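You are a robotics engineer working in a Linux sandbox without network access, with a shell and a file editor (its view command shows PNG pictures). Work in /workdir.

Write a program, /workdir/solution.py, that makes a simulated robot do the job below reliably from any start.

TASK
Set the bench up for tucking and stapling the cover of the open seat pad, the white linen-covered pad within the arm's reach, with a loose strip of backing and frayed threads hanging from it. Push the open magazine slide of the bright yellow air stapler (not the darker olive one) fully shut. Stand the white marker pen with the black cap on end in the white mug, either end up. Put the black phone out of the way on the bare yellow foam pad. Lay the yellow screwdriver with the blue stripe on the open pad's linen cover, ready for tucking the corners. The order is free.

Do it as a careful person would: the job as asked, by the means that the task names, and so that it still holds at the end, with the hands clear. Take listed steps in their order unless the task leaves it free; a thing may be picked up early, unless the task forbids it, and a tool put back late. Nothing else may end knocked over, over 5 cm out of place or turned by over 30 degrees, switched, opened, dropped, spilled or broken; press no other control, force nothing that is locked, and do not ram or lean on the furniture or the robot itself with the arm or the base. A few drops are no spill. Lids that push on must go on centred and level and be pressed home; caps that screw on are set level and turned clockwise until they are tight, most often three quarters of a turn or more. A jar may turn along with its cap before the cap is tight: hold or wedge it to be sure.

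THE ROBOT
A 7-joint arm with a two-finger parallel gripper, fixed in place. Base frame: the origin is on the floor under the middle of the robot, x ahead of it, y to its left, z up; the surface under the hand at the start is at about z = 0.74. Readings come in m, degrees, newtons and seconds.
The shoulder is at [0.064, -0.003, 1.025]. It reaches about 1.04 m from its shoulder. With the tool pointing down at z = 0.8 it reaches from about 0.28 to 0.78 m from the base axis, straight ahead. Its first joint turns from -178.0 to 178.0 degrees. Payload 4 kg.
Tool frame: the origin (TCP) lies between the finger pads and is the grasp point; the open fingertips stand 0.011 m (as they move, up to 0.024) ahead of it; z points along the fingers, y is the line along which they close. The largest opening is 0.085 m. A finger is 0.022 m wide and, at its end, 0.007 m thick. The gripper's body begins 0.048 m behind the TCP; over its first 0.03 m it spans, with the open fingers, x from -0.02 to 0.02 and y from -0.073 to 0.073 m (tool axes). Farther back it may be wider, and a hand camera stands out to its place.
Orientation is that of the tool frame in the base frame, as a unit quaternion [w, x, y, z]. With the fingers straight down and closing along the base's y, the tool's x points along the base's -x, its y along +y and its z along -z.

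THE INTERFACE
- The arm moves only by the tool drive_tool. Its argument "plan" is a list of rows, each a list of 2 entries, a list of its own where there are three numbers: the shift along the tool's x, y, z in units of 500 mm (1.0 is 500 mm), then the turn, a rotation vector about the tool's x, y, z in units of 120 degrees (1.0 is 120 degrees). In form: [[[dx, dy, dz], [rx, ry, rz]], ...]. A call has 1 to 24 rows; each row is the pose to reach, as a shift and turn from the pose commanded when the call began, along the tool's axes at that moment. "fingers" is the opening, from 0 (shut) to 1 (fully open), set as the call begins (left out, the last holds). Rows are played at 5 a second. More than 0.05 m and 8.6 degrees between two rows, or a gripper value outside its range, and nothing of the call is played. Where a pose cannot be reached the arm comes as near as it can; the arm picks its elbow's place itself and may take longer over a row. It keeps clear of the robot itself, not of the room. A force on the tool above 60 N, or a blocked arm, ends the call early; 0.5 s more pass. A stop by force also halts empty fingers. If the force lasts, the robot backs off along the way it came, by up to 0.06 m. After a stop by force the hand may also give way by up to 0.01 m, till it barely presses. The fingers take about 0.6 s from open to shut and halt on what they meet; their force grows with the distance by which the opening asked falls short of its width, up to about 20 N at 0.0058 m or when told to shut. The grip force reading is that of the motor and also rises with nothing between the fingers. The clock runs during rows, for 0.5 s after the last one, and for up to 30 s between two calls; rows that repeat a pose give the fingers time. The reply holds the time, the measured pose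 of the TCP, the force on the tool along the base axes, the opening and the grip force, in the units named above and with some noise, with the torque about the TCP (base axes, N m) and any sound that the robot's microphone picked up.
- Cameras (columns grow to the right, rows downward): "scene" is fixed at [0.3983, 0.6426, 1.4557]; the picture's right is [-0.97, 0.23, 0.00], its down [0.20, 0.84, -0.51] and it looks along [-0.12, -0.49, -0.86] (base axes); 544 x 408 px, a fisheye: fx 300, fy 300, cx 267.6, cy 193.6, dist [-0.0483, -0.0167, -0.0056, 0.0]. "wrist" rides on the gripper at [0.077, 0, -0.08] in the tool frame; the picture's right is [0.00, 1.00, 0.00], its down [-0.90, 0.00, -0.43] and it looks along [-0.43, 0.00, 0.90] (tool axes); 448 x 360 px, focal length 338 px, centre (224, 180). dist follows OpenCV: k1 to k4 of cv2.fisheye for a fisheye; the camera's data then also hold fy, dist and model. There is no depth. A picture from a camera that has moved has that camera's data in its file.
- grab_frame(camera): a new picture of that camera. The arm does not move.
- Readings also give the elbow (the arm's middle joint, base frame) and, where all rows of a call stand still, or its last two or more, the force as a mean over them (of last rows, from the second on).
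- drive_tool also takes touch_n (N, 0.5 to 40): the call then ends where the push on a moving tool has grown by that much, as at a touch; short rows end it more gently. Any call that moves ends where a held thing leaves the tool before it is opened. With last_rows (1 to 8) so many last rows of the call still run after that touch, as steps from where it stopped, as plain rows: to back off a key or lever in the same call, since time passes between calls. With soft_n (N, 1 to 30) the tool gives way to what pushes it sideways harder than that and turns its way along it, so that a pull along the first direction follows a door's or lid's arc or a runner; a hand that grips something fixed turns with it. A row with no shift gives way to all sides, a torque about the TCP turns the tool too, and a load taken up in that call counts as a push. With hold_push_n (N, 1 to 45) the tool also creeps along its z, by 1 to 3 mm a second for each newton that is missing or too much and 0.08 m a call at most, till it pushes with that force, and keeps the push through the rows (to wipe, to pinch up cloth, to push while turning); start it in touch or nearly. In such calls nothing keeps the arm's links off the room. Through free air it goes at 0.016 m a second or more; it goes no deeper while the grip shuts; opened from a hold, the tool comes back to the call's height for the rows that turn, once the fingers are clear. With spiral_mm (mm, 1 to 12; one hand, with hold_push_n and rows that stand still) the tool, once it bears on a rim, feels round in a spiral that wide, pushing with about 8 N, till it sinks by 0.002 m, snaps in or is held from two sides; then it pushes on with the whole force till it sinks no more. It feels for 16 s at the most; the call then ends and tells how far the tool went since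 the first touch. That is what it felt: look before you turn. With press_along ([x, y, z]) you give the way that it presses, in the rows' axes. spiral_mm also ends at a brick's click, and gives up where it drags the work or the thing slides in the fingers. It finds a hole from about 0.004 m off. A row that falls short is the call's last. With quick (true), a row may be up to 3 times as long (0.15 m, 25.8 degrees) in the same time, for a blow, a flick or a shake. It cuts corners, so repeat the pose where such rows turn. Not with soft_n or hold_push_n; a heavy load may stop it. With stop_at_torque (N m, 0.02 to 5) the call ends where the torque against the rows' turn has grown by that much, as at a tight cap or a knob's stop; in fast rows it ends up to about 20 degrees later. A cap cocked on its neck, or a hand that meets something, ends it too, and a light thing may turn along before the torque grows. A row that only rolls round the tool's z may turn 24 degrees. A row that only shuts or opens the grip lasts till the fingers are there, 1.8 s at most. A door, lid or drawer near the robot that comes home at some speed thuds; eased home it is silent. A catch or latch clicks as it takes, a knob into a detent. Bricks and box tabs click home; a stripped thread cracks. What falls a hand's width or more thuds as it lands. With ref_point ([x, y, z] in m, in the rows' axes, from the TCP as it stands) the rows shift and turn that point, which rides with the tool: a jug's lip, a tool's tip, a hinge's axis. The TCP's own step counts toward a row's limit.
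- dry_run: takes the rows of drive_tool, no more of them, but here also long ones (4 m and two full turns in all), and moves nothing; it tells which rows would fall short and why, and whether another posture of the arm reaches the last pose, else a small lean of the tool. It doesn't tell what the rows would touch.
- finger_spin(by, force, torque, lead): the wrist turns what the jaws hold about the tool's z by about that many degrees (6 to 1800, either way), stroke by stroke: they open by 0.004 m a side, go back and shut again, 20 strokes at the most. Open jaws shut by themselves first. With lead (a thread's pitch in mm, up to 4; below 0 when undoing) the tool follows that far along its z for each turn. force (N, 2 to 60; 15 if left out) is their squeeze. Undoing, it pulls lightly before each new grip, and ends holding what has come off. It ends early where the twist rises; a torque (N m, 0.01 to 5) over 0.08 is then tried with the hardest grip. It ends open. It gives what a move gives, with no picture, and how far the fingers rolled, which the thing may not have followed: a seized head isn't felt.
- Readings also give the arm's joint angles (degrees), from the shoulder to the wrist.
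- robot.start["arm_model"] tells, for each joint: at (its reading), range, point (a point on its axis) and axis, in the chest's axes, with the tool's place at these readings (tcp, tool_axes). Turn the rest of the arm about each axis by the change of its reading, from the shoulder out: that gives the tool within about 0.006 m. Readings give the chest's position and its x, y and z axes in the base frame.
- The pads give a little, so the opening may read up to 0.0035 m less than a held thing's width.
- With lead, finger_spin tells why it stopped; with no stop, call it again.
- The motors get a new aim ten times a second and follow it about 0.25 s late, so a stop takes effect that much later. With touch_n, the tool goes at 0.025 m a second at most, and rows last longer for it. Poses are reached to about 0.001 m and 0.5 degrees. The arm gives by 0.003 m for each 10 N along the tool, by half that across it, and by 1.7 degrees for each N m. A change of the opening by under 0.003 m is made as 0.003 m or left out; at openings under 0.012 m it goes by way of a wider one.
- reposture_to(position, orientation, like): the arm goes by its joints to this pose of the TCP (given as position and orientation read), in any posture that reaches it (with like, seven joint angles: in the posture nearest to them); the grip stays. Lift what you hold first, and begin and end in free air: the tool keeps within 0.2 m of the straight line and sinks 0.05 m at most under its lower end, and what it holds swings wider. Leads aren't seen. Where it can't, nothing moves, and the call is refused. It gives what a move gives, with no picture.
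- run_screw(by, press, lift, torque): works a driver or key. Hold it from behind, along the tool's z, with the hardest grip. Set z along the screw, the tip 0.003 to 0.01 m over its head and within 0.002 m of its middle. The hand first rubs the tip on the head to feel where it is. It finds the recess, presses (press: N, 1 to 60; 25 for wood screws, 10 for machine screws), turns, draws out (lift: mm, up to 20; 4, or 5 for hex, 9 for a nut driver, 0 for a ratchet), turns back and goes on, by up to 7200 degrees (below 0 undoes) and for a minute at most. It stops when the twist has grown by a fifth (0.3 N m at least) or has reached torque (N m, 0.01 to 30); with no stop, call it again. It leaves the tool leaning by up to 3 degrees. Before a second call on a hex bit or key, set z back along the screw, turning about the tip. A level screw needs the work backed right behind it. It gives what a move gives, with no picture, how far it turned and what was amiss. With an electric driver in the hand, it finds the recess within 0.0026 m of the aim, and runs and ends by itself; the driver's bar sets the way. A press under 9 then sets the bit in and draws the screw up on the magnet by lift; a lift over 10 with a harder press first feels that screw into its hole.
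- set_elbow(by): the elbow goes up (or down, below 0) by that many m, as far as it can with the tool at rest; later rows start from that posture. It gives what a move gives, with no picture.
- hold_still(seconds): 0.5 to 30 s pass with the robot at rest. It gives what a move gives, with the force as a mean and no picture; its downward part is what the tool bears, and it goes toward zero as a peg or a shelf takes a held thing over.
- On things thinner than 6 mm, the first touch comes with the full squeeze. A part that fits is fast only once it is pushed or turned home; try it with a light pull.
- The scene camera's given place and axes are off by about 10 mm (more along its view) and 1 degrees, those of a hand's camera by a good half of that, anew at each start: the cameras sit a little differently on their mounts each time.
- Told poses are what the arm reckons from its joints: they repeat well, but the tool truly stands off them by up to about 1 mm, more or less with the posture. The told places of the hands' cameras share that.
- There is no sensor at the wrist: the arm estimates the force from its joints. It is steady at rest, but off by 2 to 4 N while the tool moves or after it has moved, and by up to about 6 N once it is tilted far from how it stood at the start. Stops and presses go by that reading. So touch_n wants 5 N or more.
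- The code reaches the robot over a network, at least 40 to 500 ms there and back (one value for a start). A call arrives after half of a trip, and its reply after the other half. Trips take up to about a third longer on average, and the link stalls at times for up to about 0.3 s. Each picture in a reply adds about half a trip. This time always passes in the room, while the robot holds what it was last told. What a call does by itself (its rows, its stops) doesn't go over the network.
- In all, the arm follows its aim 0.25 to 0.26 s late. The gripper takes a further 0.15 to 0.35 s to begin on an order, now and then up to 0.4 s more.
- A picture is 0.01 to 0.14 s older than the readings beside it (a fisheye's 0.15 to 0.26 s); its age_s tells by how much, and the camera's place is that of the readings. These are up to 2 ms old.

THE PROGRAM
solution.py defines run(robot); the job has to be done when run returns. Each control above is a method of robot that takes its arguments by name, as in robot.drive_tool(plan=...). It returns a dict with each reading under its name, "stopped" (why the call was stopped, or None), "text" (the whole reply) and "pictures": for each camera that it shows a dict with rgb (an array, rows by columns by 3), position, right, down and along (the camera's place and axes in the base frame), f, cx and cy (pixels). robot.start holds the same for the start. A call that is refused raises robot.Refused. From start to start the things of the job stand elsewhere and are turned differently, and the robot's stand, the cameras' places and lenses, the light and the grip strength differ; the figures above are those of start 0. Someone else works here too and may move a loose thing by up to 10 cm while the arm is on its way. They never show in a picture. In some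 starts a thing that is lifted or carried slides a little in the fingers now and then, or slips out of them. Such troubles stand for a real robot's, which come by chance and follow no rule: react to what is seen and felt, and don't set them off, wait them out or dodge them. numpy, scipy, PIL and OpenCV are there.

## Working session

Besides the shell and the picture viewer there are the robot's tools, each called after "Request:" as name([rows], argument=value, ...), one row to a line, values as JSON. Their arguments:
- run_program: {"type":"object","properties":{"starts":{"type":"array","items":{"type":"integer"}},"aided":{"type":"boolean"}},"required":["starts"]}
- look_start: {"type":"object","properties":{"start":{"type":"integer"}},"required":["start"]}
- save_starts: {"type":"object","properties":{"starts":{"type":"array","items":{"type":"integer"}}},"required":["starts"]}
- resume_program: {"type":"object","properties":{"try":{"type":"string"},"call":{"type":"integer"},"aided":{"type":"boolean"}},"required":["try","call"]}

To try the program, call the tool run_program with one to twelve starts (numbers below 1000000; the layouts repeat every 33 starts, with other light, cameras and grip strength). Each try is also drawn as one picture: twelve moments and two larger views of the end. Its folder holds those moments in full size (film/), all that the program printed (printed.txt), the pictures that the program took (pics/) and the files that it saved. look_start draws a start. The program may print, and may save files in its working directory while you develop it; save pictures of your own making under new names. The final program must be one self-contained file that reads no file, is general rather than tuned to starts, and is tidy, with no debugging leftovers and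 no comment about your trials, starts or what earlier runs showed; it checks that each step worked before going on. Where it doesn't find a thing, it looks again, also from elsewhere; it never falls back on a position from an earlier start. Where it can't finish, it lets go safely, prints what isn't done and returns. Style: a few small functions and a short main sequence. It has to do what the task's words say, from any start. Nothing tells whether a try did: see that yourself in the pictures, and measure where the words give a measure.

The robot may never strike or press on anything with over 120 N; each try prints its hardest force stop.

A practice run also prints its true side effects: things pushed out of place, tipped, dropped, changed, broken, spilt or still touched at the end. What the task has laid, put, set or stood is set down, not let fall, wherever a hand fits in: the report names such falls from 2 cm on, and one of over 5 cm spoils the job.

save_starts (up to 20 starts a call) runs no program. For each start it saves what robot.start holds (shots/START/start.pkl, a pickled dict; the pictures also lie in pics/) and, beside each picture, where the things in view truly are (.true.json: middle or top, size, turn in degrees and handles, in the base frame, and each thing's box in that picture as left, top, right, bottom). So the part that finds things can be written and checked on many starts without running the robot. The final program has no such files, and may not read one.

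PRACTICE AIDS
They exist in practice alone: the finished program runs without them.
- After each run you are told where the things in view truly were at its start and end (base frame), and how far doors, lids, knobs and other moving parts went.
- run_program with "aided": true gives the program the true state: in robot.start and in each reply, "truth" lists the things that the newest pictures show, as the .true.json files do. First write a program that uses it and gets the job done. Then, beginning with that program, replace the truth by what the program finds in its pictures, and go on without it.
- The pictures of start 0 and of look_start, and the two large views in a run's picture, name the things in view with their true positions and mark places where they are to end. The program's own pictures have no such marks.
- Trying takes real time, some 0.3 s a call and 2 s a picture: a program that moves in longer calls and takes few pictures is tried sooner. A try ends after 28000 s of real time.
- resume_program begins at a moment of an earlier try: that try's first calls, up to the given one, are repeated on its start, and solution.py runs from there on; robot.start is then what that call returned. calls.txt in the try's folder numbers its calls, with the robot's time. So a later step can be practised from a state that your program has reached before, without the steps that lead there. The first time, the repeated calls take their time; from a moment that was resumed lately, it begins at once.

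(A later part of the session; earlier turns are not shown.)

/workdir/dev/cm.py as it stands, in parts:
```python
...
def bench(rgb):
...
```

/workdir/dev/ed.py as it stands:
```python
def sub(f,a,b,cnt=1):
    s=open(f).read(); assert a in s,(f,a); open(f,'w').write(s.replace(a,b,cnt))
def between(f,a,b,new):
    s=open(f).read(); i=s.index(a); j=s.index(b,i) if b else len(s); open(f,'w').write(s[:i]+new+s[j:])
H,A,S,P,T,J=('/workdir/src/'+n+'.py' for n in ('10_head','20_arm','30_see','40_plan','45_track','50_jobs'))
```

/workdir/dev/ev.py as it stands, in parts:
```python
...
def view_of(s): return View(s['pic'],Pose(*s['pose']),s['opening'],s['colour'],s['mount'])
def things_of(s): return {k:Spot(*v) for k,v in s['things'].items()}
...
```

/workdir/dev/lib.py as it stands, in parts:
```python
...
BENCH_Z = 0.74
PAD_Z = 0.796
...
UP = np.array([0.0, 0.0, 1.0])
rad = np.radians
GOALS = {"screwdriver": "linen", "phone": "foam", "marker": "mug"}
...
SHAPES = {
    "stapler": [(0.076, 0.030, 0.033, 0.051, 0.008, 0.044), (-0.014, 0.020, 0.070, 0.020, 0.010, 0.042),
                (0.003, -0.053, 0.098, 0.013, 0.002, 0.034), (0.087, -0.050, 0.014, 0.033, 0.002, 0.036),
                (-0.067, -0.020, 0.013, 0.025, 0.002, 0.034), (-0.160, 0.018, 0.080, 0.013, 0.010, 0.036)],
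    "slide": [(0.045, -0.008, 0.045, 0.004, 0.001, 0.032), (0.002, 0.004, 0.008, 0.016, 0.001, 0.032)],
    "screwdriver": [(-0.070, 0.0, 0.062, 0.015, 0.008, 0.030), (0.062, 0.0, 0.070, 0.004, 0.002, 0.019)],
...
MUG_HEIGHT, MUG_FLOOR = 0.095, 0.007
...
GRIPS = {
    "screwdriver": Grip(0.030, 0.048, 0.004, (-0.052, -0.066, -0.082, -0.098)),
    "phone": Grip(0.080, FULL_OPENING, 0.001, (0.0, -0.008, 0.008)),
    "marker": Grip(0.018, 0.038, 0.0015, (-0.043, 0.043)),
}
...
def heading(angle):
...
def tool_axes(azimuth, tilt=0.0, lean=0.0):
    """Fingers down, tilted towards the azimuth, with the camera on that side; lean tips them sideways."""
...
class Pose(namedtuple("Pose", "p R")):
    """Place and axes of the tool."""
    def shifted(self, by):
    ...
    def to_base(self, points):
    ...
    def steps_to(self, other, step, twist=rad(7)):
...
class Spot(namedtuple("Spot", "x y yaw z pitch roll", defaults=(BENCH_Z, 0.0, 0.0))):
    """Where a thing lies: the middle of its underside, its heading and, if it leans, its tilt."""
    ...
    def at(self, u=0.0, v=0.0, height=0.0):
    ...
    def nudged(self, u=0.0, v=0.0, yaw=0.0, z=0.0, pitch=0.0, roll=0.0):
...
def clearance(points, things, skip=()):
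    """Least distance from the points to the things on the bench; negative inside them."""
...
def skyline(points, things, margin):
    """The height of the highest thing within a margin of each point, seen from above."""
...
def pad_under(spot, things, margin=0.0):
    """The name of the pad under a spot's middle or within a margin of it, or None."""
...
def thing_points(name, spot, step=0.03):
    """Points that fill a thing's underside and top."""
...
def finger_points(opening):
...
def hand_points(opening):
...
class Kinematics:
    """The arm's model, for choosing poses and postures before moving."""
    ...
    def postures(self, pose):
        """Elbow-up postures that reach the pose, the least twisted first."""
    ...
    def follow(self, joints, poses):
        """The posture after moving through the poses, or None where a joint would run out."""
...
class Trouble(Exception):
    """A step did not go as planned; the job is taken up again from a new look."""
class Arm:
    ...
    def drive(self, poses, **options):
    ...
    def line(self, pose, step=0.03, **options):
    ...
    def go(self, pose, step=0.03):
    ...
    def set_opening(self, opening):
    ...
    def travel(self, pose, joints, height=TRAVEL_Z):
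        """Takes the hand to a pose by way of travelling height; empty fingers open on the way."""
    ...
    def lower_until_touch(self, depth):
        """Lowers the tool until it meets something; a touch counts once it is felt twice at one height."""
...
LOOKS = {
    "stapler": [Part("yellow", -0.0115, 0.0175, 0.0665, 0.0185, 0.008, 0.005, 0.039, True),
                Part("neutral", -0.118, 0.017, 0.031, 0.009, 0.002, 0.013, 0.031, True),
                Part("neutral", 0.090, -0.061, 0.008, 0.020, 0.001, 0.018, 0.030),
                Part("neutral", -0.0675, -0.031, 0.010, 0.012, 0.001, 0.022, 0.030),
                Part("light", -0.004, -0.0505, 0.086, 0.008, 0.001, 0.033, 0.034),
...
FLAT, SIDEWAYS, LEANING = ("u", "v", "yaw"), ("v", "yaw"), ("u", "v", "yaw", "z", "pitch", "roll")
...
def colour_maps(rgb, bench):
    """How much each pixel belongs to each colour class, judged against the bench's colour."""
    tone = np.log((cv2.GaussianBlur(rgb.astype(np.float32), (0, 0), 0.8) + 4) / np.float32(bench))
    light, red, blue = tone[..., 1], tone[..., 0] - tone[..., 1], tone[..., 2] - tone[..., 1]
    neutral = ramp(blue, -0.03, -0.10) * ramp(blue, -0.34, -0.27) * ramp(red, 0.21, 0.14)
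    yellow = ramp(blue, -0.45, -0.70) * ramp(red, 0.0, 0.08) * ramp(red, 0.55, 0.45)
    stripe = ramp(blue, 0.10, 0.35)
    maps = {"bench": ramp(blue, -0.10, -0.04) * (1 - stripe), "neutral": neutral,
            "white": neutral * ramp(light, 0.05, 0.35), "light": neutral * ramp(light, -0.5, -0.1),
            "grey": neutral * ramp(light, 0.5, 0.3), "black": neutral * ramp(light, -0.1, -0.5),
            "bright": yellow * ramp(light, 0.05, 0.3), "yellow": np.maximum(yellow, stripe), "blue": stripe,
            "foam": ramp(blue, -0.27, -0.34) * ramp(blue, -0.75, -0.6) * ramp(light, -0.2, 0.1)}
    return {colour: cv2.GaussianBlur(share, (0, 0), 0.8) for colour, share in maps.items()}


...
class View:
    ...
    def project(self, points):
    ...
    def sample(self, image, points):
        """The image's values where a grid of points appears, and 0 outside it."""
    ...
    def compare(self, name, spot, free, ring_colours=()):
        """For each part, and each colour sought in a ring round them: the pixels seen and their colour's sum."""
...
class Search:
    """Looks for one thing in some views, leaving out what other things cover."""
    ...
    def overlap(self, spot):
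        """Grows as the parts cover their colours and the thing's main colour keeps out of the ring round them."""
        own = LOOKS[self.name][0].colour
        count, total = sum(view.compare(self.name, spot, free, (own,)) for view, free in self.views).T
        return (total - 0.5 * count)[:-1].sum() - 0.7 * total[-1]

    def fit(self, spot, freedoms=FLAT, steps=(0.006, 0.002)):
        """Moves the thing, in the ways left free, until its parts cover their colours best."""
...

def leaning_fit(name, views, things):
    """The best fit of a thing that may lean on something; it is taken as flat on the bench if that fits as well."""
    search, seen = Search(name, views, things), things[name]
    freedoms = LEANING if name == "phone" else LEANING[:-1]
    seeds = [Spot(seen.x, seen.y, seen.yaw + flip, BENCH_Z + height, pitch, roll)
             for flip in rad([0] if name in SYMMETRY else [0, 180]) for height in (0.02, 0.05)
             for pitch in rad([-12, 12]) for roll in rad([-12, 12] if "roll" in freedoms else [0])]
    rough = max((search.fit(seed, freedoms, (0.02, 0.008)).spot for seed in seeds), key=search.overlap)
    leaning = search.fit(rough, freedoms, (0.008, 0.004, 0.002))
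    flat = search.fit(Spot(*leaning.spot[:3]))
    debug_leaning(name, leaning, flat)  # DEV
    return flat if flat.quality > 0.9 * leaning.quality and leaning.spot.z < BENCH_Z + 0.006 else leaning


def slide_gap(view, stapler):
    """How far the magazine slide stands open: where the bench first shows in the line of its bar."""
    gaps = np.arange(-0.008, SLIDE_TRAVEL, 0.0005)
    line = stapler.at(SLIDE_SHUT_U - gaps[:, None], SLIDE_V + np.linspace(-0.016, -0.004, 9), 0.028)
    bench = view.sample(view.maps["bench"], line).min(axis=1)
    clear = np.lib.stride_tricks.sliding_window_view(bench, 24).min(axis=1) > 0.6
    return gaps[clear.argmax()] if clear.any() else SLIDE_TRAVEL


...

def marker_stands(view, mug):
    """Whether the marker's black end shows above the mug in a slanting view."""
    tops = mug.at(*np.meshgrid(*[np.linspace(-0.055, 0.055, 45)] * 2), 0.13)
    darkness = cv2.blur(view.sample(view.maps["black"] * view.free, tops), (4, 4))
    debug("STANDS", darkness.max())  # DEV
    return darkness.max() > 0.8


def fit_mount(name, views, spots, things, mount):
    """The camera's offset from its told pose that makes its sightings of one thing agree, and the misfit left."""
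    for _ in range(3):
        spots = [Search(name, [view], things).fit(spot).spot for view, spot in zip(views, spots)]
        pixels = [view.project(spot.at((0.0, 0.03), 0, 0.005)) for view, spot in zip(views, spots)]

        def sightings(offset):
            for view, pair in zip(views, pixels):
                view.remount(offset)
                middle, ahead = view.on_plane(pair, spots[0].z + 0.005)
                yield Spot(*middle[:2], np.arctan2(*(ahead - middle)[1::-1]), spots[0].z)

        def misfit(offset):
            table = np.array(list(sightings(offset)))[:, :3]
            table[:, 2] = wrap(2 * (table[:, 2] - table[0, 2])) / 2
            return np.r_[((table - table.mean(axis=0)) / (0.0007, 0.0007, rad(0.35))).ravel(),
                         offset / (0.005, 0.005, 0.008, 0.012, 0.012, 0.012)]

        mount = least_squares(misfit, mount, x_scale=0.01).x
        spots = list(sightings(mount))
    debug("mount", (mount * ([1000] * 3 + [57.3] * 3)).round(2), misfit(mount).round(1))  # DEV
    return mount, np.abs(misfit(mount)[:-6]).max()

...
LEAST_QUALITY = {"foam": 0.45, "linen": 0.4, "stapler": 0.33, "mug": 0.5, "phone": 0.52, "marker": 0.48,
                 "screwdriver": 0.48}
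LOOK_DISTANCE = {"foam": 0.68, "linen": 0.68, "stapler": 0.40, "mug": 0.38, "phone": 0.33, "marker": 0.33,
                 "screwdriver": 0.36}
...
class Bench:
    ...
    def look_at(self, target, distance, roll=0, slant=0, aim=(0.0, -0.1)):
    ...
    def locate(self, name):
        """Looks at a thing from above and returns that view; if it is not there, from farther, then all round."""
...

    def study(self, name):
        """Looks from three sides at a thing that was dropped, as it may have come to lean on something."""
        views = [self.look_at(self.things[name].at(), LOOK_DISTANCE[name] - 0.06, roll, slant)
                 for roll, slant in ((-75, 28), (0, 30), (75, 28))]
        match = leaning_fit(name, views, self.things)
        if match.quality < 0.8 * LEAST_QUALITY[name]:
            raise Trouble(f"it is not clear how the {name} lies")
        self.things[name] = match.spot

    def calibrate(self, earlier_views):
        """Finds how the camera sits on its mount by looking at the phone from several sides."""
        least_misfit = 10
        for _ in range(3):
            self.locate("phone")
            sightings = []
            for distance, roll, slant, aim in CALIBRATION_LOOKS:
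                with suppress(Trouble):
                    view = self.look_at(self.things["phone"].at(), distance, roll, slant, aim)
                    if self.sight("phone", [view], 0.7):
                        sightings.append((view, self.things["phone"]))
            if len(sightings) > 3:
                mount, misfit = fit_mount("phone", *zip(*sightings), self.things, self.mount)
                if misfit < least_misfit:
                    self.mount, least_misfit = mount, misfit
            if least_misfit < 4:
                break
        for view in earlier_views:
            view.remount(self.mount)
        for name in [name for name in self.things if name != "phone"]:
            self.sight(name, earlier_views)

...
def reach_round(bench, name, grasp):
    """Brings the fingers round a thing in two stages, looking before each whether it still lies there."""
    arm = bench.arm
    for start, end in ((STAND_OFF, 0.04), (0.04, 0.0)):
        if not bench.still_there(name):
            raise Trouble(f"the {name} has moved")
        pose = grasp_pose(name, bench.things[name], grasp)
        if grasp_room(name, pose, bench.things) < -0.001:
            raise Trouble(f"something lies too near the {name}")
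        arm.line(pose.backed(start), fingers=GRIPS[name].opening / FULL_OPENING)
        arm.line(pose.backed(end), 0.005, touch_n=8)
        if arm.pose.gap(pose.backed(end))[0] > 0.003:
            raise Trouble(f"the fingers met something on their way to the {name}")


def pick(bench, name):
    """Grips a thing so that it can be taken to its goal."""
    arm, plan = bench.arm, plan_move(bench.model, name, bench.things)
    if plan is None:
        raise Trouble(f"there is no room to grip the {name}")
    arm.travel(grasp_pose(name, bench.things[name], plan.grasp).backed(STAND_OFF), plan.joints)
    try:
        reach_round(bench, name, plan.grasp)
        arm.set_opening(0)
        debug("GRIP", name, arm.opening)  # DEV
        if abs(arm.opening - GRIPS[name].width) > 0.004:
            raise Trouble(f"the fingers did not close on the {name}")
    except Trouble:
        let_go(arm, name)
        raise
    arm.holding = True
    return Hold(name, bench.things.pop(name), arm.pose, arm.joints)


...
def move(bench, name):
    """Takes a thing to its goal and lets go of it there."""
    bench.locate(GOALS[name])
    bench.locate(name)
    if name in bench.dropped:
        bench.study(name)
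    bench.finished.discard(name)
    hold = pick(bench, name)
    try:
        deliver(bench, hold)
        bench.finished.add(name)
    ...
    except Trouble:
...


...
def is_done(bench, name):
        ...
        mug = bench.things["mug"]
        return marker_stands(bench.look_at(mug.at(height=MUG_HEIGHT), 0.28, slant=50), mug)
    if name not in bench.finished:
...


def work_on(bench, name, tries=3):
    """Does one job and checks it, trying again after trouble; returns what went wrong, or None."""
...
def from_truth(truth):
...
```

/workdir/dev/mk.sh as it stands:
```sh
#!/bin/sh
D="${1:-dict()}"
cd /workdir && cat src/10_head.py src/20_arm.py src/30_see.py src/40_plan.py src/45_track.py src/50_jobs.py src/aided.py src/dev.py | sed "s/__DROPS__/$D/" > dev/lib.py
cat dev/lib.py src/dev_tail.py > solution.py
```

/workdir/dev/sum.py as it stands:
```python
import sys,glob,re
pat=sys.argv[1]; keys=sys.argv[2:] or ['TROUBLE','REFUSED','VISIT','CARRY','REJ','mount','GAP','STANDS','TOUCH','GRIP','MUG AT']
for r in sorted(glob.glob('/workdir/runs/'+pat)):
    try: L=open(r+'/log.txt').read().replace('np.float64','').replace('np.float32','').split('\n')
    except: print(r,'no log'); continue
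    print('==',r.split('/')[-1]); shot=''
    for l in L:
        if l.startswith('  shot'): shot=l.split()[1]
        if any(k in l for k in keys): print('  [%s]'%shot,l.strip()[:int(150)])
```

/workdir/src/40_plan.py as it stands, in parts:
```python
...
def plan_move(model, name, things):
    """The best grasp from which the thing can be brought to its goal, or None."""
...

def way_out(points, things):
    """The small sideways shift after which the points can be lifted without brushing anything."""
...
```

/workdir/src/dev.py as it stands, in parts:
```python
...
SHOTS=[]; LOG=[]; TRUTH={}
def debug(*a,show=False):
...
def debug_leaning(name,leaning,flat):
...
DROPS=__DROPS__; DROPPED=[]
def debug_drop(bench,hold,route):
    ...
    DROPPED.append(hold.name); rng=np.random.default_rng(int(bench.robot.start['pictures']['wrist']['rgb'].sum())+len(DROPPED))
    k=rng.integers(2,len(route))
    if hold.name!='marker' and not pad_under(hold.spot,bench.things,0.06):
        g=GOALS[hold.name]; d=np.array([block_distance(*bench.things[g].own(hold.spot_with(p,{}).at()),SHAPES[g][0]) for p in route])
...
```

View /workdir/viz/a.png

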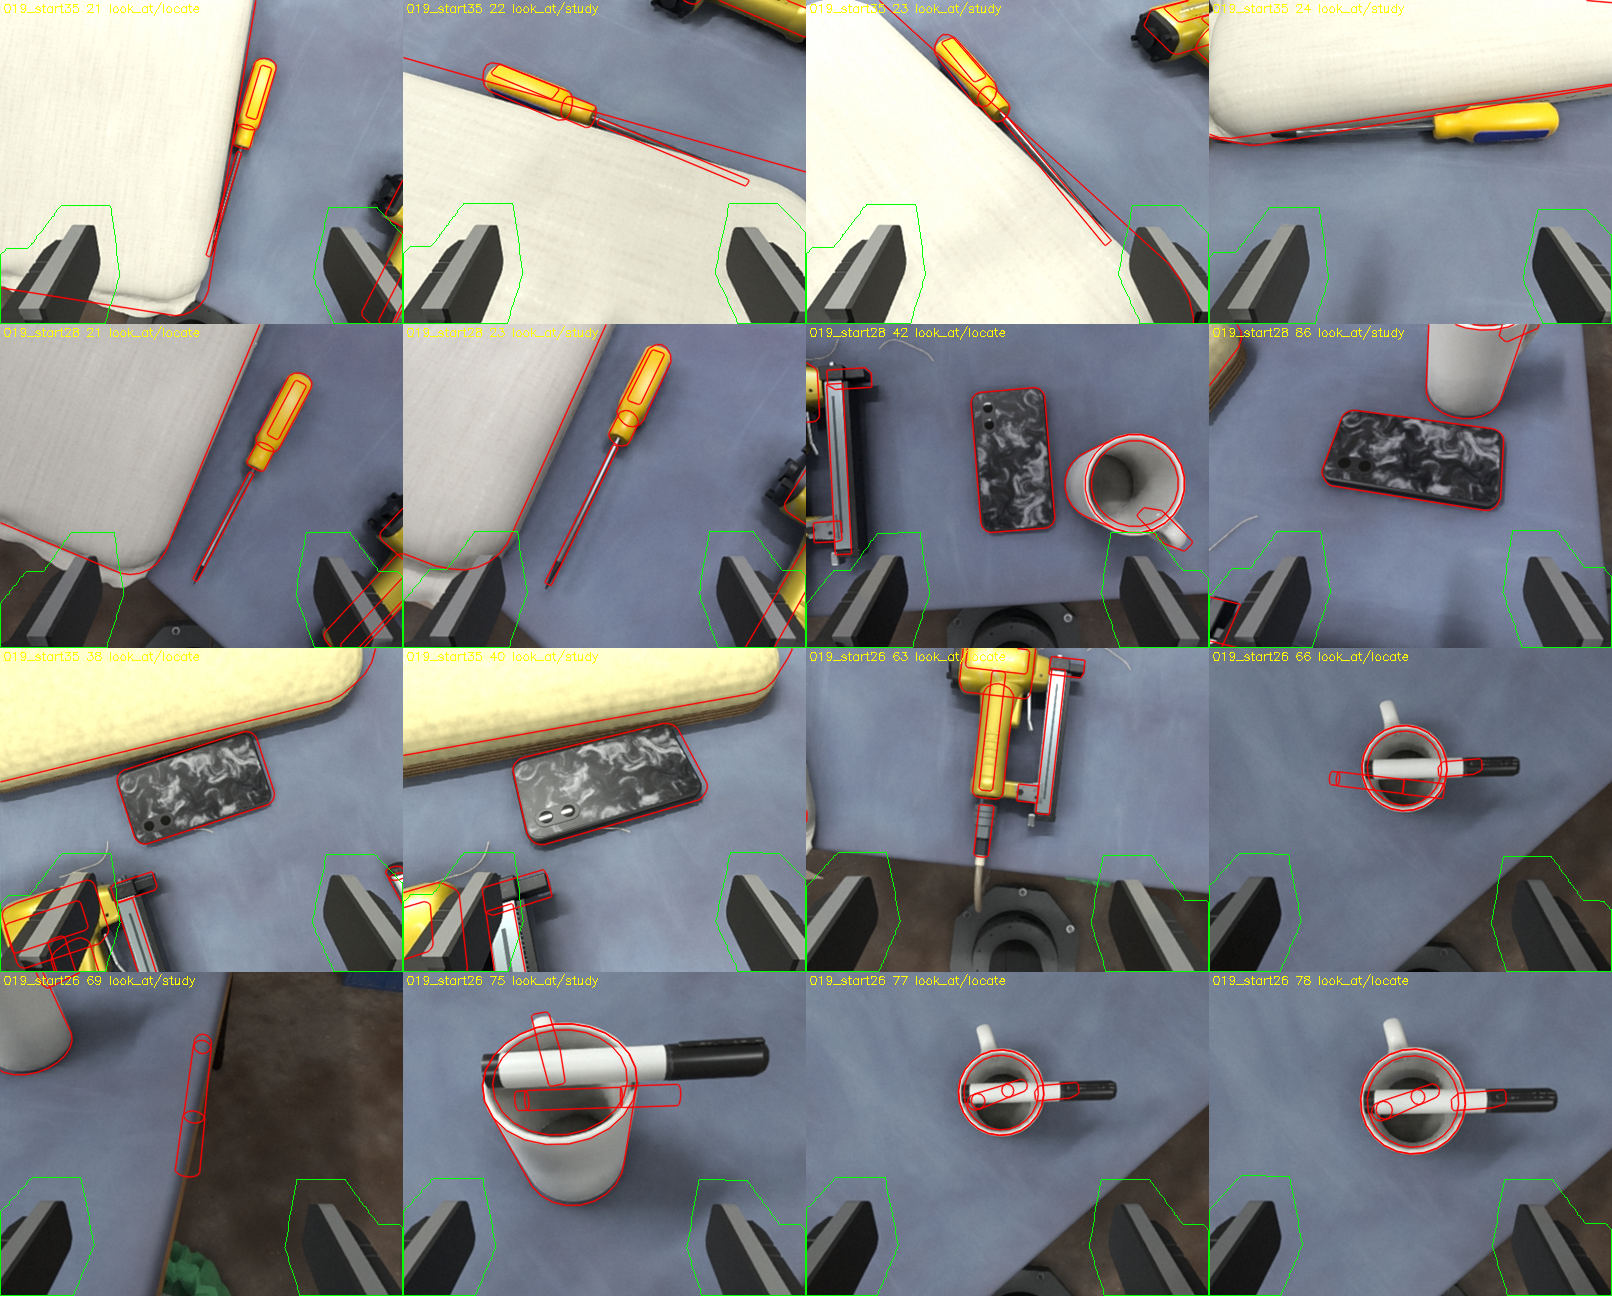

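```bash
cd /workdir && python3 - <<'E'
import sys; sys.path.insert(0,'dev')
from ed import *
sub(S,'''        own = LOOKS[self.name][0].colour
        count, total = sum(view.compare(self.name, spot, free, (own,)) for view, free in self.views).T
''','''        if not BENCH_Z - 0.01 < spot.z < PAD_Z + 0.02 or np.hypot(spot.pitch, spot.roll) > rad(50):
            return -1e9
        own = LOOKS[self.name][0].colour
        count, total = sum(view.compare(self.name, spot, free, (own,)) for view, free in self.views).T
''')
between(S,'def leaning_fit','def slide_gap','''def leaning_fit(name, views, things):
    """The best fit of a thing that may lean on something; it is taken to lie flat if that fits as well."""
    search, seen = Search(name, views, things), things[name]
    freedoms = LEANING if name == "phone" else LEANING[:-1]
    seeds = [Spot(seen.x, seen.y, seen.yaw + flip, BENCH_Z + height, pitch, roll)
             for flip in rad([0, 180] if name == "marker" else [0]) for height in (0.015, 0.04)
             for pitch in rad([-12, 12]) for roll in rad([-12, 12] if "roll" in freedoms else [0])]
    rough = max((search.fit(seed, freedoms, (0.012, 0.006)).spot for seed in seeds + [seen]), key=search.overlap)
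    leaning = search.fit(rough, freedoms, (0.008, 0.004, 0.002))
    flat = search.fit(Spot(*leaning.spot[:3], PAD_Z if pad_under(leaning.spot, things, -0.06) else BENCH_Z))
    debug_leaning(name, leaning, flat)  # DEV
    return flat if flat.quality > 0.9 * leaning.quality and leaning.spot.z < flat.spot.z + 0.006 else leaning


''')
between(S,'def marker_stands','def fit_mount','''def marker_top(views, mug):
    """The point well above the mug's rim where slanting views agree on the marker's black end, or None."""
    tops = mug.at(*np.meshgrid(*[np.linspace(-0.055, 0.055, 45)] * 2), 0.13)
    black = np.min([view.sample(view.maps["black"] * view.free, tops) for view in views], axis=0)
    darkness = cv2.blur(black, (4, 4))
    debug("STANDS", darkness.max())  # DEV
    return tops[darkness > 0.6].mean(axis=0) if darkness.max() > 0.7 else None


''')
between(T,'    def study(','    def calibrate(','''    def look_round(self, target, distance, angles):
        """Views of a target from those of the sides (roll and slant) that can be reached, two at least."""
        views = []
        for roll, slant in angles:
            with suppress(Trouble):
                views.append(self.look_at(target, distance, roll, slant))
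        if len(views) < 2:
            raise Trouble("there are too few poses to look from")
        return views

    def study(self, name):
        """Looks from several sides at a thing that was dropped, as it may have come to lean on something."""
        views = self.look_round(self.things[name].at(), LOOK_DISTANCE[name] - 0.05, ((-75, 28), (0, 30), (75, 28)))
        match = leaning_fit(name, views, self.things)
        if match.quality < 0.7 * LEAST_QUALITY[name]:
            raise Trouble(f"it is not clear how the {name} lies")
        self.things[name] = match.spot

''')
sub(P,'''def way_out(''','''def roomy_spots(model, name, things, view):
    """Spots on the bare bench, the nearest first, to which a thing can be slid so that it can be gripped."""
    spot, others = things[name], {other: place for other, place in things.items() if other != name}
    points = thing_points(name, spot, 0.01)
    least = min(clearance(points, others), 0.008) - 0.002
    for size, angle in itertools.product((0.03, 0.05, 0.08), rad(np.arange(0, 360, 30))):
        shift = size * heading(angle)
        moved = spot._replace(x=spot.x + shift[0], y=spot.y + shift[1])
        ground = thing_points(name, moved, 0.01)
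        ground = ground[(ground[:, 2] < BENCH_Z + 0.001) & (skyline(ground, {name: spot}, 0.006) <= BENCH_Z)]
        if (min(clearance(points + k * shift, others) for k in (0.3, 0.6, 1)) > least
                and clearance(points + shift, others) > 0.012
                and view.sample(view.maps["bench"], ground[None]).mean() > 0.75
                and plan_move(model, name, {**others, name: moved.nudged()})):
            yield moved


def plan_drag(model, name, things, moved):
    """The pose with the fingertips on top of a thing and the posture from which to slide it to a spot, or None."""
    spot, hand = things[name], hand_points(GRIPS[name].width / 2)
    middle, height = SHAPES[name][0][0], SHAPES[name][0][5]
    for tilt, yaw in itertools.product(rad([0, 15, -15, 30]), spot.yaw + rad([0, 180, 90, 270])):
        R = tool_axes(yaw, tilt)
        tips = finger_points(GRIPS[name].width / 2) @ R.T
        pose = Pose(spot.at(middle, 0, height) - tips[tips[:, 2] < tips[:, 2].min() + 0.001].mean(axis=0), R)
        ready = pose.shifted(0.06 * UP)
        way = ready.steps_to(pose, 0.02) + pose.steps_to(pose.shifted(moved.at() - spot.at()), 0.02)
        if clearance(np.vstack([step.to_base(hand) for step in way]), things, (name,)) > 0.004:
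            for joints in model.postures(ready):
                if model.follow(joints, way) is not None:
                    return pose, joints
    return None


def way_out(''')
sub(P,'{**others, name: moved.nudged()}','{**others, name: moved}')
sub(J,'''[0] > 0.003:
            raise Trouble(f"the fingers met''','''[0] > 0.005:
            raise Trouble(f"the fingers met''')
sub(J,'''def pick(bench, name):
    """Grips a thing so that it can be taken to its goal."""
    arm, plan = bench.arm, plan_move(bench.model, name, bench.things)
    if plan is None:
        raise Trouble(f"there is no room to grip the {name}")
''','''def make_room(bench, name, view):
    """Sets the fingertips on a thing that lies too near others and slides it into the open."""
    arm, spot = bench.arm, bench.things[name]
    for moved in roomy_spots(bench.model, name, bench.things, view):
        plan = plan_drag(bench.model, name, bench.things, moved)
        if plan:
            debug("DRAG", name, np.round(spot, 3), np.round(moved, 3), show=True)  # DEV
            pose, joints = plan
            arm.travel(pose.shifted(0.06 * UP), joints)
            arm.set_opening(GRIPS[name].width / 2)
            arm.go(pose.shifted(0.012 * UP))
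            if arm.lower_until_touch(0.022):
                down = (-UP @ arm.pose.R).tolist()
                arm.drive([arm.pose] * 5, hold_push_n=12, press_along=down)
                arm.line(arm.pose.shifted(moved.at() - spot.at()), 0.004, hold_push_n=12, press_along=down)
                bench.things[name] = moved
            arm.line(arm.pose.shifted(0.06 * UP))
            return


def pick(bench, name):
    """Finds a thing and grips it so that it can be taken to its goal."""
    arm, view = bench.arm, bench.locate(name)
    if name in bench.dropped:
        bench.study(name)
    plan = plan_move(bench.model, name, bench.things)
    if plan is None:
        make_room(bench, name, view)
        raise Trouble(f"there was no room to grip the {name}")
''')
sub(J,'''    bench.locate(name)
    if name in bench.dropped:
        bench.study(name)
    bench.finished.discard(name)
''','''    bench.finished.discard(name)
''')
sub(J,'''        return marker_stands(bench.look_at(mug.at(height=MUG_HEIGHT), 0.28, slant=50), mug)''','''        return marker_top(bench.look_round(mug.at(height=MUG_HEIGHT), 0.28, ((-45, 50), (45, 50))), mug) is not None''')
sub(J,'def work_on(bench, name, tries=3)','def work_on(bench, name, tries=4)')
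sub('src/dev.py','''    k=rng.integers(2,len(route))
''','''    k=rng.integers(2,len(route)) if not DROPS.get('in_mug') else len(route)
''')
E
sh dev/mk.sh "dict()"; cat > dev/t7.py <<'E'
from ev import *
def load(r): return pickle.load(open('/workdir/runs/%s/shots.pkl'%r,'rb'))
import glob
for r in sorted(glob.glob('/workdir/runs/019*')):
    r=r.split('/')[-1]; S=load(r); seen=set()
    for i in range(len(S)-3):
        if all('study' in S[i+k]['tag'] for k in range(3)):
            th=things_of(S[i]); c=Pose(*S[i+1]['pose']); V=[view_of(s) for s in S[i:i+3]]
            name=min((n for n in GOALS if n in th),key=lambda n:np.linalg.norm(V[1].project(th[n].at())-(224,146)))
            if name in seen: continue
            seen.add(name); SHOTS[:]=S[i:i+3]; t0=time.time()
            m=leaning_fit(name,V,th); print(r,i,LOG[-1],'%.1fs'%(time.time()-t0))
            d=pickle.load(open('/workdir/shots/%d/start.pkl'%(int(r[9:])%33),'rb')); th[name]=m.spot; M=Kinematics(d)
            if not plan_move(M,name,th):
                t0=time.time(); mv=next(roomy_spots(M,name,th,view_of(S[i-1])),None); print('    no plan; drag',mv and mv.at()-m.spot.at(),mv and bool(plan_drag(M,name,th,mv)),'%.1fs'%(time.time()-t0))
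E
cd dev && python3 t7.py; grep -n . ../runs/019_start28/calls.txt | sed -n '1,5p'; grep -n "t=3[0-9][0-9]" ../runs/019_start28/log.txt | head -3
```

```text
019_start25 22 LEANING screwdriver q 0.44 flat 0.44 z 0.741 [-0.1  0. ] [-0.4 -0.5  1.4] 90 1.8s
019_start25 34 LEANING phone q 0.89 flat 0.35 z 0.774 [-29.5   5.2] [ 0.4 -1.2 -3.5] 29 1.8s
019_start25 46 LEANING marker q 0.74 flat 0.74 z 0.741 [0.5 0. ] [-2.4  0.5  1.4] 18 1.7s
019_start26 22 LEANING screwdriver q 0.76 flat 0.76 z 0.741 [-0.9  0. ] [ 0.6 -0.8  0.9] 0 2.1s
019_start26 39 LEANING phone q 0.87 flat 0.34 z 0.774 [29.5 -6.4] [-1.4 -1.8 -4.8] 29 1.9s
019_start26 51 LEANING marker q 0.72 flat 0.72 z 0.740 [1.6 0. ] [-0.5 -1.8 -0.3] 18 1.8s
019_start28 22 LEANING screwdriver q 0.47 flat 0.46 z 0.742 [-1.2  0. ] [0.7 1.  2. ] 90 2.0s
019_start28 36 LEANING phone q 0.94 flat 0.92 z 0.739 [0.6 6.1] [ 0.1 -0.8 -1.4] 0 2.0s
019_start28 59 LEANING marker q 0.73 flat 0.73 z 0.741 [1.1 0. ] [-1.3  0.2  1. ] 0 1.8s
019_start29 22 LEANING screwdriver q 0.72 flat 0.73 z 0.741 [-0.5  0. ] [-1.9 -0.8  0.7] 0 2.2s
019_start29 34 LEANING phone q 0.94 flat 0.92 z 0.738 [ 0.  -4.8] [-0.1 -2.1 -2.2] 0 1.9s
019_start29 46 LEANING marker q 0.74 flat 0.74 z 0.740 [0.7 0. ] [-0.7  1.1 -1.2] 126 1.8s
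019_start35 22 LEANING screwdriver q 0.36 flat 0.34 z 0.744 [-1.8  0. ] [-0.3  3.2  4.2] 90 2.0s
    no plan; drag [ 0.   -0.03  0.  ] True 1.4s
019_start35 39 LEANING phone q 0.73 flat 0.72 z 0.739 [-2.5  3.7] [ 1.7 -1.4 -2.4] 1 1.8s
    no plan; drag [-0.04 -0.03  0.  ] True 4.7s
019_start35 53 LEANING marker q 0.76 flat 0.76 z 0.741 [0.8 0. ] [ 0.6 -1.2  0.8] 0 2.0s
019_start39 22 LEANING screwdriver q 0.78 flat 0.75 z 0.742 [-0.2  0. ] [-2.7 -0.8  2.1] 180 1.9s
019_start39 34 LEANING phone q 0.89 flat 0.36 z 0.772 [-21.9 -10.6] [-0.8 -0.8 -2.6] 25 2.0s
019_start39 46 LEANING marker q 0.62 flat 0.62 z 0.742 [1. 0.] [-0.4  0.1  2.1] 0 2.0s
1:1 8.8 s reposture_to
2:2 9.9 s hold_still
3:3 10.1 s grab_frame
4:4 12.2 s reposture_to
5:5 13.3 s hold_still
175:   t=303.2 [0.5296, -0.0091, 0.7919] F [-0.5, -1.4, 2.5] w 0.0848 [-1, 36, 1, 132, 2, -18, -2]   
179:   t=305.9 [0.5296, -0.0091, 0.7921] F [-0.6, -1.4, 2.5] w 0.0848 [-1, 36, 1, 132, 2, -18, -2]   
180:   t=308.2 [0.55, -0.0096, 0.7572] F [-0.1, -1.0, 1.4] w 0.0848 [-1, 42, 1, 128, 2, -21, -2]   
```

```bash
cd /workdir && python3 - <<'E'
import pickle,glob,collections,sys
sys.path.insert(0,'dev')
from lib import *
names={}
for r in sorted(glob.glob('runs/018*')):
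    S=pickle.load(open(r+'/shots.pkl','rb')); T={}
    for s in S[:8]:
        for t in s['truth'] or []: T[t['name']]=t
    th=from_truth(T.values()); st=th['stapler']
    for n,t in T.items():
        c=t.get('centre') or t.get('top')
        if c: names.setdefault(n,[]).append((*np.round(st.own(np.array(c)),2),c[2],t.get('size')))
for n,v in names.items(): print(n,len(v),str(v[0]).replace('np.float64',''))
E
cat runs/019_start35/calls.txt | awk '{print $1,$2,$4}' | sed -n '95,125p' | tr '\n' ';'
```

```text
yellow air stapler magazine slide 12 ((-0.11), (-0.06), 0.762, None)
mobile phone 12 ((-0.13), (-0.26), 0.745, [0.08, 0.152, 0.01])
foam of the bare seat pad 12 ((0.44), (-0.14), 0.796, [0.45, 0.455])
marker pen 12 ((-0.03), (-0.47), 0.749, [0.135, 0.02, 0.018])
mug 12 ((0.04), (-0.33), 0.787, [0.116, 0.078, 0.095])
blue-striped screwdriver 12 ((0.03), (0.15), 0.755, [0.264, 0.03, 0.03])
linen cover 12 ((-0.03), (0.51), 0.778, None)
yellow air stapler hose coupler 12 ((-0.13), (0.02), 0.762, [0.027, 0.027, 0.074])
yellow air stapler 12 ((0.0), (0.0), 0.762, [0.163, 0.044, 0.215])
loose thread 9 ((0.12), (-0.12), 0.741, None)
yellow air stapler trigger 8 ((0.03), (-0.02), 0.762, None)
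backing strip 1 ((-0.26), (0.43), 0.718, None)
95 199.6 hold_still;96 199.9 grab_frame;97 205.5 reposture_to;98 206.7 hold_still;99 206.9 grab_frame;100 216.0 reposture_to;101 217.5 drive_tool;102 218.7 hold_still;103 219.0 grab_frame;104 220.7 drive_tool;105 231.1 reposture_to;106 232.9 drive_tool;107 234.1 hold_still;108 234.3 grab_frame;109 236.2 drive_tool;110 244.5 reposture_to;111 246.0 drive_tool;112 247.2 hold_still;113 247.5 grab_frame;114 252.1 drive_tool;115 258.6 reposture_to;116 259.8 hold_still;117 260.1 grab_frame;118 265.0 drive_tool;119 266.3 drive_tool;120 267.6 drive_tool;121 270.0 drive_tool;122 272.6 reposture_to;123 273.8 hold_still;124 274.0 grab_frame;125 279.1 reposture_to;
```

```bash
cd /workdir && python3 - <<'E'
import sys; sys.path.insert(0,'dev')
from ed import *
sub(S,'''"yellow": np.maximum(yellow, stripe), "blue": stripe,
''','''"yellow": np.maximum(yellow, stripe),
            "blue": np.maximum(stripe, 0.25 * yellow),
''')
sub('src/dev.py',"""k=rng.integers(2,len(route)) if not DROPS.get('in_mug') else len(route)""","""k=len(route) if DROPS.get('in_mug') and hold.name=='marker' else rng.integers(2,len(route))""")
E
sh dev/mk.sh "dict(phone=1,screwdriver=1,marker=1,in_mug=1)"
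```

```text
(no output)
```

Request:
run_program(starts=[35,28,30], aided=true)

```text
start 35: the program ran to its end; ended at 726 s after 336 calls; force stops 0; side effects: none; picture: runs/020_start35/film.png
truly, at the start (base frame, m): yellow air stapler magazine slide middle [0.438, -0.118, 0.762], slid to 0.08 (shut 0.0, open 0.11); mobile phone middle [0.428, -0.29, 0.745], turned -89.0 degrees; foam of the bare seat pad top [0.98, -0.2, 0.796], turned -94.0 degrees; marker pen middle [0.496, -0.393, 0.749], turned -169.0 degrees; mug middle [0.635, -0.569, 0.787], turned -56.0 degrees; blue-striped screwdriver middle [0.557, 0.111, 0.755], turned 174.0 degrees; linen cover middle [0.517, 0.449, 0.778], its own corners [[0.19, 0.564, 0.743], [0.378, 0.173, 0.751], [0.798, 0.317, 0.742], [0.667, 0.719, 0.742]], 83% lying open
truly, at the end (base frame, m): yellow air stapler magazine slide middle [0.518, -0.118, 0.762], slid to -0.0 (shut 0.0, open 0.11); mobile phone middle [0.914, -0.093, 0.801], turned 79.0 degrees; foam of the bare seat pad top [0.98, -0.2, 0.796], turned -94.0 degrees; marker pen middle [0.605, -0.552, 0.814], turned 174.0 degrees; mug middle [0.635, -0.569, 0.787], turned -56.0 degrees; blue-striped screwdriver middle [0.553, 0.359, 0.812], turned -170.0 degrees; linen cover middle [0.517, 0.449, 0.778], its own corners [[0.188, 0.565, 0.747], [0.378, 0.173, 0.75], [0.798, 0.317, 0.742], [0.667, 0.719, 0.742]], 83% lying open
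truly, parts that move: yellow air stapler magazine slide slides from 0 (shut) to 110 (open) mm: 80 at the start, -0 to 80 on the way, -0 at the end; yellow air stapler trigger turns from 0 (shut) to 14 (open) degrees: -0 at the start, -0 to -0 on the way, -0 at the end
TEST DROP screwdriver 10 22
TROUBLE screwdriver test drop
TEST DROP phone 37 55
TROUBLE phone test drop
TEST DROP marker 55 55
TROUBLE marker test drop
TROUBLE marker the marker was not found
Done: shut the stapler's magazine.
Done: lay the screwdriver on the linen pad.
Done: put the phone on the foam pad.
Done: stand the marker in the mug.

start 28: the program ran to its end; ended at 1595 s after 755 calls; force stops 0; side effects: mobile phone was let fall 2 cm into its place; picture: runs/020_start28/film.png
truly, at the start (base frame, m): yellow air stapler magazine slide middle [0.488, 0.132, 0.762], slid to 0.08 (shut 0.0, open 0.11); mobile phone middle [0.55, -0.01, 0.745], turned -90.0 degrees; foam of the bare seat pad top [1.03, 0.05, 0.796], turned -94.0 degrees; marker pen middle [0.487, -0.315, 0.749], turned 107.0 degrees; mug middle [0.536, -0.14, 0.787], turned -140.0 degrees; blue-striped screwdriver middle [0.642, 0.322, 0.755], turned -174.0 degrees; linen cover middle [0.567, 0.699, 0.778], its own corners [[0.24, 0.814, 0.743], [0.428, 0.423, 0.751], [0.848, 0.567, 0.742], [0.717, 0.97, 0.742]], 83% lying open; yellow air stapler hose coupler middle [0.469, 0.21, 0.762], turned -90.0 degrees
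truly, at the end (base frame, m): yellow air stapler magazine slide middle [0.568, 0.132, 0.762], slid to -0.0 (shut 0.0, open 0.11); mobile phone middle [0.808, -0.026, 0.785], turned -91.0 degrees; foam of the bare seat pad top [1.03, 0.05, 0.796], turned -94.0 degrees; marker pen middle [0.553, -0.127, 0.814], turned 33.0 degrees; mug middle [0.536, -0.14, 0.787], turned -140.0 degrees; blue-striped screwdriver middle [0.531, 0.648, 0.813], turned 150.0 degrees; linen cover middle [0.567, 0.699, 0.778], its own corners [[0.239, 0.815, 0.746], [0.428, 0.423, 0.751], [0.848, 0.567, 0.742], [0.717, 0.97, 0.742]], 83% lying open
truly, parts that move: yellow air stapler magazine slide slides from 0 (shut) to 110 (open) mm: 80 at the start, -0 to 80 on the way, -0 at the end; yellow air stapler trigger turns from 0 (shut) to 14 (open) degrees: -0 at the start, -0 to -0 on the way, -0 at the end
TEST DROP screwdriver 17 40
TROUBLE screwdriver test drop
TEST DROP phone 27 47
TROUBLE phone test drop
TROUBLE phone the phone has moved
TROUBLE phone the phone has moved
TROUBLE phone the phone has moved
TEST DROP marker 55 55
TROUBLE marker test drop
TROUBLE marker the marker was not found
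TROUBLE phone the phone has moved
TROUBLE phone the phone has moved
TROUBLE phone the phone has moved
TROUBLE phone the phone has moved
TROUBLE phone the phone has moved
TROUBLE phone the phone has moved
TROUBLE phone the phone has moved
TROUBLE phone the phone has moved
Done: shut the stapler's magazine.
Done: lay the screwdriver on the linen pad.
Not done: put the phone on the foam pad (the phone has moved).
Done: stand the marker in the mug.

start 30: the program ran to its end; ended at 642 s after 333 calls; force stops 0; side effects: none; picture: runs/020_start30/film.png
truly, at the start (base frame, m): yellow air stapler magazine slide middle [0.488, 0.132, 0.762], slid to 0.08 (shut 0.0, open 0.11); mobile phone middle [0.58, -0.006, 0.745], turned 95.0 degrees; foam of the bare seat pad top [1.03, 0.05, 0.796], turned -94.0 degrees; marker pen middle [0.51, -0.244, 0.749], turned -100.0 degrees; mug middle [0.604, -0.326, 0.787], turned -77.0 degrees; blue-striped screwdriver middle [0.707, 0.336, 0.755], turned -173.0 degrees; linen cover middle [0.567, 0.699, 0.778], its own corners [[0.24, 0.814, 0.743], [0.428, 0.423, 0.751], [0.848, 0.567, 0.742], [0.717, 0.969, 0.742]], 83% lying open; yellow air stapler hose coupler middle [0.469, 0.21, 0.762], turned -90.0 degrees; yellow air stapler trigger middle [0.623, 0.17, 0.762], turned to -0.0 degrees (shut 0.0, open 14.0); yellow air stapler middle [0.595, 0.191, 0.762], turned -90.0 degrees
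truly, at the end (base frame, m): yellow air stapler magazine slide middle [0.568, 0.132, 0.762], slid to 0.0 (shut 0.0, open 0.11); mobile phone middle [0.951, -0.037, 0.801], turned 89.0 degrees; foam of the bare seat pad top [1.03, 0.05, 0.796], turned -94.0 degrees; marker pen middle [0.599, -0.308, 0.814], turned -96.0 degrees; mug middle [0.604, -0.326, 0.787], turned -77.0 degrees; blue-striped screwdriver middle [0.619, 0.585, 0.811], turned -159.0 degrees; linen cover middle [0.567, 0.699, 0.778], its own corners [[0.238, 0.815, 0.747], [0.428, 0.423, 0.75], [0.848, 0.567, 0.742], [0.717, 0.969, 0.742]], 83% lying open
truly, parts that move: yellow air stapler magazine slide slides from 0 (shut) to 110 (open) mm: 80 at the start, -0 to 80 on the way, 0 at the end; yellow air stapler trigger turns from 0 (shut) to 14 (open) degrees: -0 at the start, -0 to -0 on the way, -0 at the end
TEST DROP screwdriver 14 20
TROUBLE screwdriver test drop
TEST DROP phone 18 48
TROUBLE phone test drop
TEST DROP marker 52 52
TROUBLE marker test drop
TROUBLE marker the marker was not found
Done: shut the stapler's magazine.
Done: lay the screwdriver on the linen pad.
Done: put the phone on the foam pad.
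Done: stand the marker in the mug.
```

```bash
cd /workdir && python3 dev/sum.py '020*' TROUBLE LEANING 'TRUE MOVE' STANDS | cut -c1-140 | grep -v 'test drop' | head -60; python3 dev/sum.py '020_start28' LEANING 'sight phone' rivals plan TROUBLE | sed -n '18,50p'
```

```text
== 020_start28
  [20] TRUE MOVE screwdriver [ 0.642  0.322 -3.037  0.74   0.     0.   ] [ 0.593  0.423 -2.74   0.74   0.     0.   ]
  [24] LEANING screwdriver q 0.59 flat 0.58 z 0.741 [-1.1  0. ] [1.3 1.6 1.2] 90
  [27] TRUE MOVE screwdriver [ 0.593  0.423 -2.74   0.74   0.     0.   ] [0.531 0.648 2.618 0.796 0.    0.   ]
  [32] TRUE MOVE phone [ 0.55 -0.01  0.    0.74  0.    0.  ] [ 0.808 -0.026 -0.017  0.74   0.     0.   ]
  [36] LEANING phone q 0.88 flat 0.33 z 0.777 [-33.1  -1.7] [ 0.4  1.3 -3.6] 32
  [38] TROUBLE phone the phone has moved
  [43] LEANING phone q 0.88 flat 0.33 z 0.777 [-32.4  -1. ] [ 0.7  0.9 -3.5] 32
  [45] TROUBLE phone the phone has moved
  [50] LEANING phone q 0.88 flat 0.33 z 0.778 [-32.6  -0.2] [ 0.4  0.7 -3.2] 32
  [52] TROUBLE phone the phone has moved
  [55] STANDS 0.0
  [65] TRUE MOVE marker [ 0.487 -0.315  1.868  0.74   0.     0.   ] [ 0.553 -0.127  0.576  0.747  0.     0.   ]
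  [79] TROUBLE marker the marker was not found
  [82] STANDS 0.9919863
  [89] LEANING phone q 0.87 flat 0.32 z 0.777 [-32.9  -4.3] [ 0.3  2.  -3.4] 32
  [91] TROUBLE phone the phone has moved
  [96] LEANING phone q 0.88 flat 0.32 z 0.777 [-32.8   0.9] [ 0.3  0.3 -3.4] 32
  [98] TROUBLE phone the phone has moved
  [103] LEANING phone q 0.88 flat 0.32 z 0.777 [-32.5   0.6] [ 0.3  0.6 -3.3] 32
  [105] TROUBLE phone the phone has moved
  [110] LEANING phone q 0.87 flat 0.32 z 0.778 [-32.6  -1.9] [ 0.3  1.4 -3.2] 32
  [112] TROUBLE phone the phone has moved
  [115] STANDS 0.98850757
  [122] LEANING phone q 0.87 flat 0.32 z 0.777 [-32.4  -2.7] [ 0.2  1.7 -3.4] 32
  [124] TROUBLE phone the phone has moved
  [129] LEANING phone q 0.88 flat 0.32 z 0.778 [-33.2   0.3] [-0.   0.4 -3.2] 32
  [131] TROUBLE phone the phone has moved
  [136] LEANING phone q 0.88 flat 0.33 z 0.777 [-32.6   0.4] [ 0.3  0.4 -3.3] 32
  [138] TROUBLE phone the phone has moved
  [143] LEANING phone q 0.88 flat 0.32 z 0.777 [-32.2   0.8] [ 0.8  0.5 -3.4] 32
  [145] TROUBLE phone the phone has moved
  [148] STANDS 0.9993364
== 020_start30
  [20] TRUE MOVE screwdriver [ 0.707  0.336 -3.019  0.74   0.     0.   ] [ 0.632  0.515 -2.932  0.784  0.     0.   ]
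  [24] LEANING screwdriver q 0.72 flat 0.22 z 0.794 [-4.1  0. ] [ 0.9 -3.2  4.6] 12
  [27] TRUE MOVE screwdriver [ 0.632  0.515 -2.932  0.784  0.     0.   ] [ 0.619  0.585 -2.775  0.794  0.     0.   ]
  [32] TRUE MOVE phone [ 0.58  -0.006  3.229  0.74   0.     0.   ] [ 0.752 -0.05   3.176  0.74   0.     0.   ]
  [36] LEANING phone q 0.86 flat 0.41 z 0.762 [-18.4   1.7] [-0.3 -1.6 -2.3] 19
  [39] TRUE MOVE phone [ 0.752 -0.05   3.176  0.74   0.     0.   ] [ 0.951 -0.037  3.124  0.794  0.     0.   ]
  [44] TRUE MOVE marker [ 0.51  -0.244 -1.745  0.74   0.     0.   ] [ 0.599 -0.308 -1.676  0.747  0.     0.   ]
  [59] TROUBLE marker the marker was not found
  [62] STANDS 0.89084834
  [68] STANDS 0.9304744
== 020_start35
  [20] TRUE MOVE screwdriver [0.557 0.111 3.037 0.74  0.    0.   ] [ 0.588  0.206 -2.95   0.74   0.     0.   ]
  [24] LEANING screwdriver q 0.70 flat 0.70 z 0.740 [-1.  0.] [1.3 1.7 0.5] 0
  [27] TRUE MOVE screwdriver [ 0.588  0.206 -2.95   0.74   0.     0.   ] [ 0.553  0.359 -2.967  0.796  0.     0.   ]
  [32] TRUE MOVE phone [ 0.428 -0.29   0.017  0.74   0.     0.   ] [ 0.76  -0.185  2.059  0.738  0.     0.   ]
  [36] LEANING phone q 0.86 flat 0.31 z 0.775 [ 17.9 -35.6] [-0.8  1.  -3.4] 34
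  [39] TRUE MOVE phone [ 0.76  -0.185  2.059  0.738  0.     0.   ] [ 0.914 -0.093  2.95   0.794  0.     0.   ]
  [44] TRUE MOVE marker [ 0.496 -0.393 -2.95   0.74   0.     0.   ] [ 0.605 -0.552  3.037  0.745  0.     0.   ]
  [59] TROUBLE marker the marker was not found
  [62] STANDS 0.87884885
  [68] STANDS 0.8871801
  [29] plan phone [array([2.235, 0.   , 0.   ]), array([30.,  0.]), array([ -1.,  23.,  -0., 135.,  -5.,  -8.,   4.]), array([ 0.927, -0.031,  0.814]), array
  [30] sight phone q 0.93 seen 1.00 ok [ 0.549 -0.009 -0.01   0.74   0.     0.   ] err -0.7 1.1 -0.6
  [30] rivals [0.93]
  [31] sight phone q 0.94 seen 0.50 ok [ 0.549 -0.009 -0.005  0.74   0.     0.   ] err -0.7 1.3 -0.3
  [31] rivals [0.95]
  [31] TROUBLE phone test drop
  [33] sight phone q 0.84 seen 1.00 ok [ 0.816 -0.025 -0.015  0.796  0.     0.   ] err 7.5 1.4 0.1
  [36] LEANING phone q 0.88 flat 0.33 z 0.777 [-33.1  -1.7] [ 0.4  1.3 -3.6] 32
  [36] plan phone [array([1., 0., 0.]), array([40.,  0.]), array([ -2.,  61.,   0., 124.,  -0., -79.,   2.]), array([ 0.947, -0.034,  0.814]), array([-3., 69
  [37] sight phone q 0.87 seen 1.00 ok [ 0.811 -0.025 -0.014  0.777 -0.578 -0.03 ] err 3.1 1.3 0.2
  [37] rivals [0.54]
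  [38] sight phone q 0.16 seen 0.50 REJ [ 0.811 -0.025 -0.012  0.777 -0.578 -0.03 ] err 3.1 0.9 0.3
  [38] rivals []
  [38] sight phone q 0.18 seen 0.50 REJ [ 0.813 -0.025 -0.016  0.777 -0.578 -0.03 ] err 5.0 0.9 0.1
  [38] TROUBLE phone the phone has moved
  [40] sight phone q 1.00 seen 1.00 ok [ 0.809 -0.025 -0.013  0.777 -0.578 -0.03 ] err 1.5 0.9 0.3
  [43] LEANING phone q 0.88 flat 0.33 z 0.777 [-32.4  -1. ] [ 0.7  0.9 -3.5] 32
  [43] plan phone [array([1., 0., 0.]), array([40.,  0.]), array([ -3.,  60.,   0., 124.,   2., -77.,   1.]), array([ 0.945, -0.021,  0.814]), array([-2., 69
  [44] sight phone q 0.88 seen 1.00 ok [ 0.811 -0.026 -0.011  0.777 -0.565 -0.018] err 3.4 0.6 0.4
  [44] rivals [0.56 0.54]
  [45] sight phone q 0.25 seen 0.50 REJ [ 0.811 -0.025 -0.012  0.777 -0.565 -0.018] err 3.4 1.1 0.3
  [45] rivals []
  [45] sight phone q 0.28 seen 0.50 REJ [ 0.814 -0.025 -0.01   0.777 -0.565 -0.018] err 5.9 1.1 0.4
  [45] TROUBLE phone the phone has moved
  [47] sight phone q 1.00 seen 1.00 ok [ 0.81  -0.025 -0.002  0.777 -0.565 -0.018] err 1.8 0.9 0.9
  [50] LEANING phone q 0.88 flat 0.33 z 0.778 [-32.6  -0.2] [ 0.4  0.7 -3.2] 32
  [50] plan phone [array([1., 0., 0.]), array([40.,  0.]), array([ -3.,  61.,   0., 124.,   3., -77.,   0.]), array([ 0.945, -0.021,  0.814]), array([-2., 69
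  [51] sight phone q 0.88 seen 1.00 ok [ 0.811 -0.025 -0.005  0.778 -0.57  -0.004] err 3.1 1.2 0.7
  [51] rivals [0.5]
  [52] sight phone q 0.13 seen 0.50 REJ [ 0.811 -0.025 -0.008  0.778 -0.57  -0.004] err 3.1 0.9 0.6
  [52] rivals []
  [52] sight phone q 0.15 seen 0.50 REJ [ 0.813 -0.025 -0.003  0.778 -0.57  -0.004] err 4.7 0.8 0.9
  [52] TROUBLE phone the phone has moved
```

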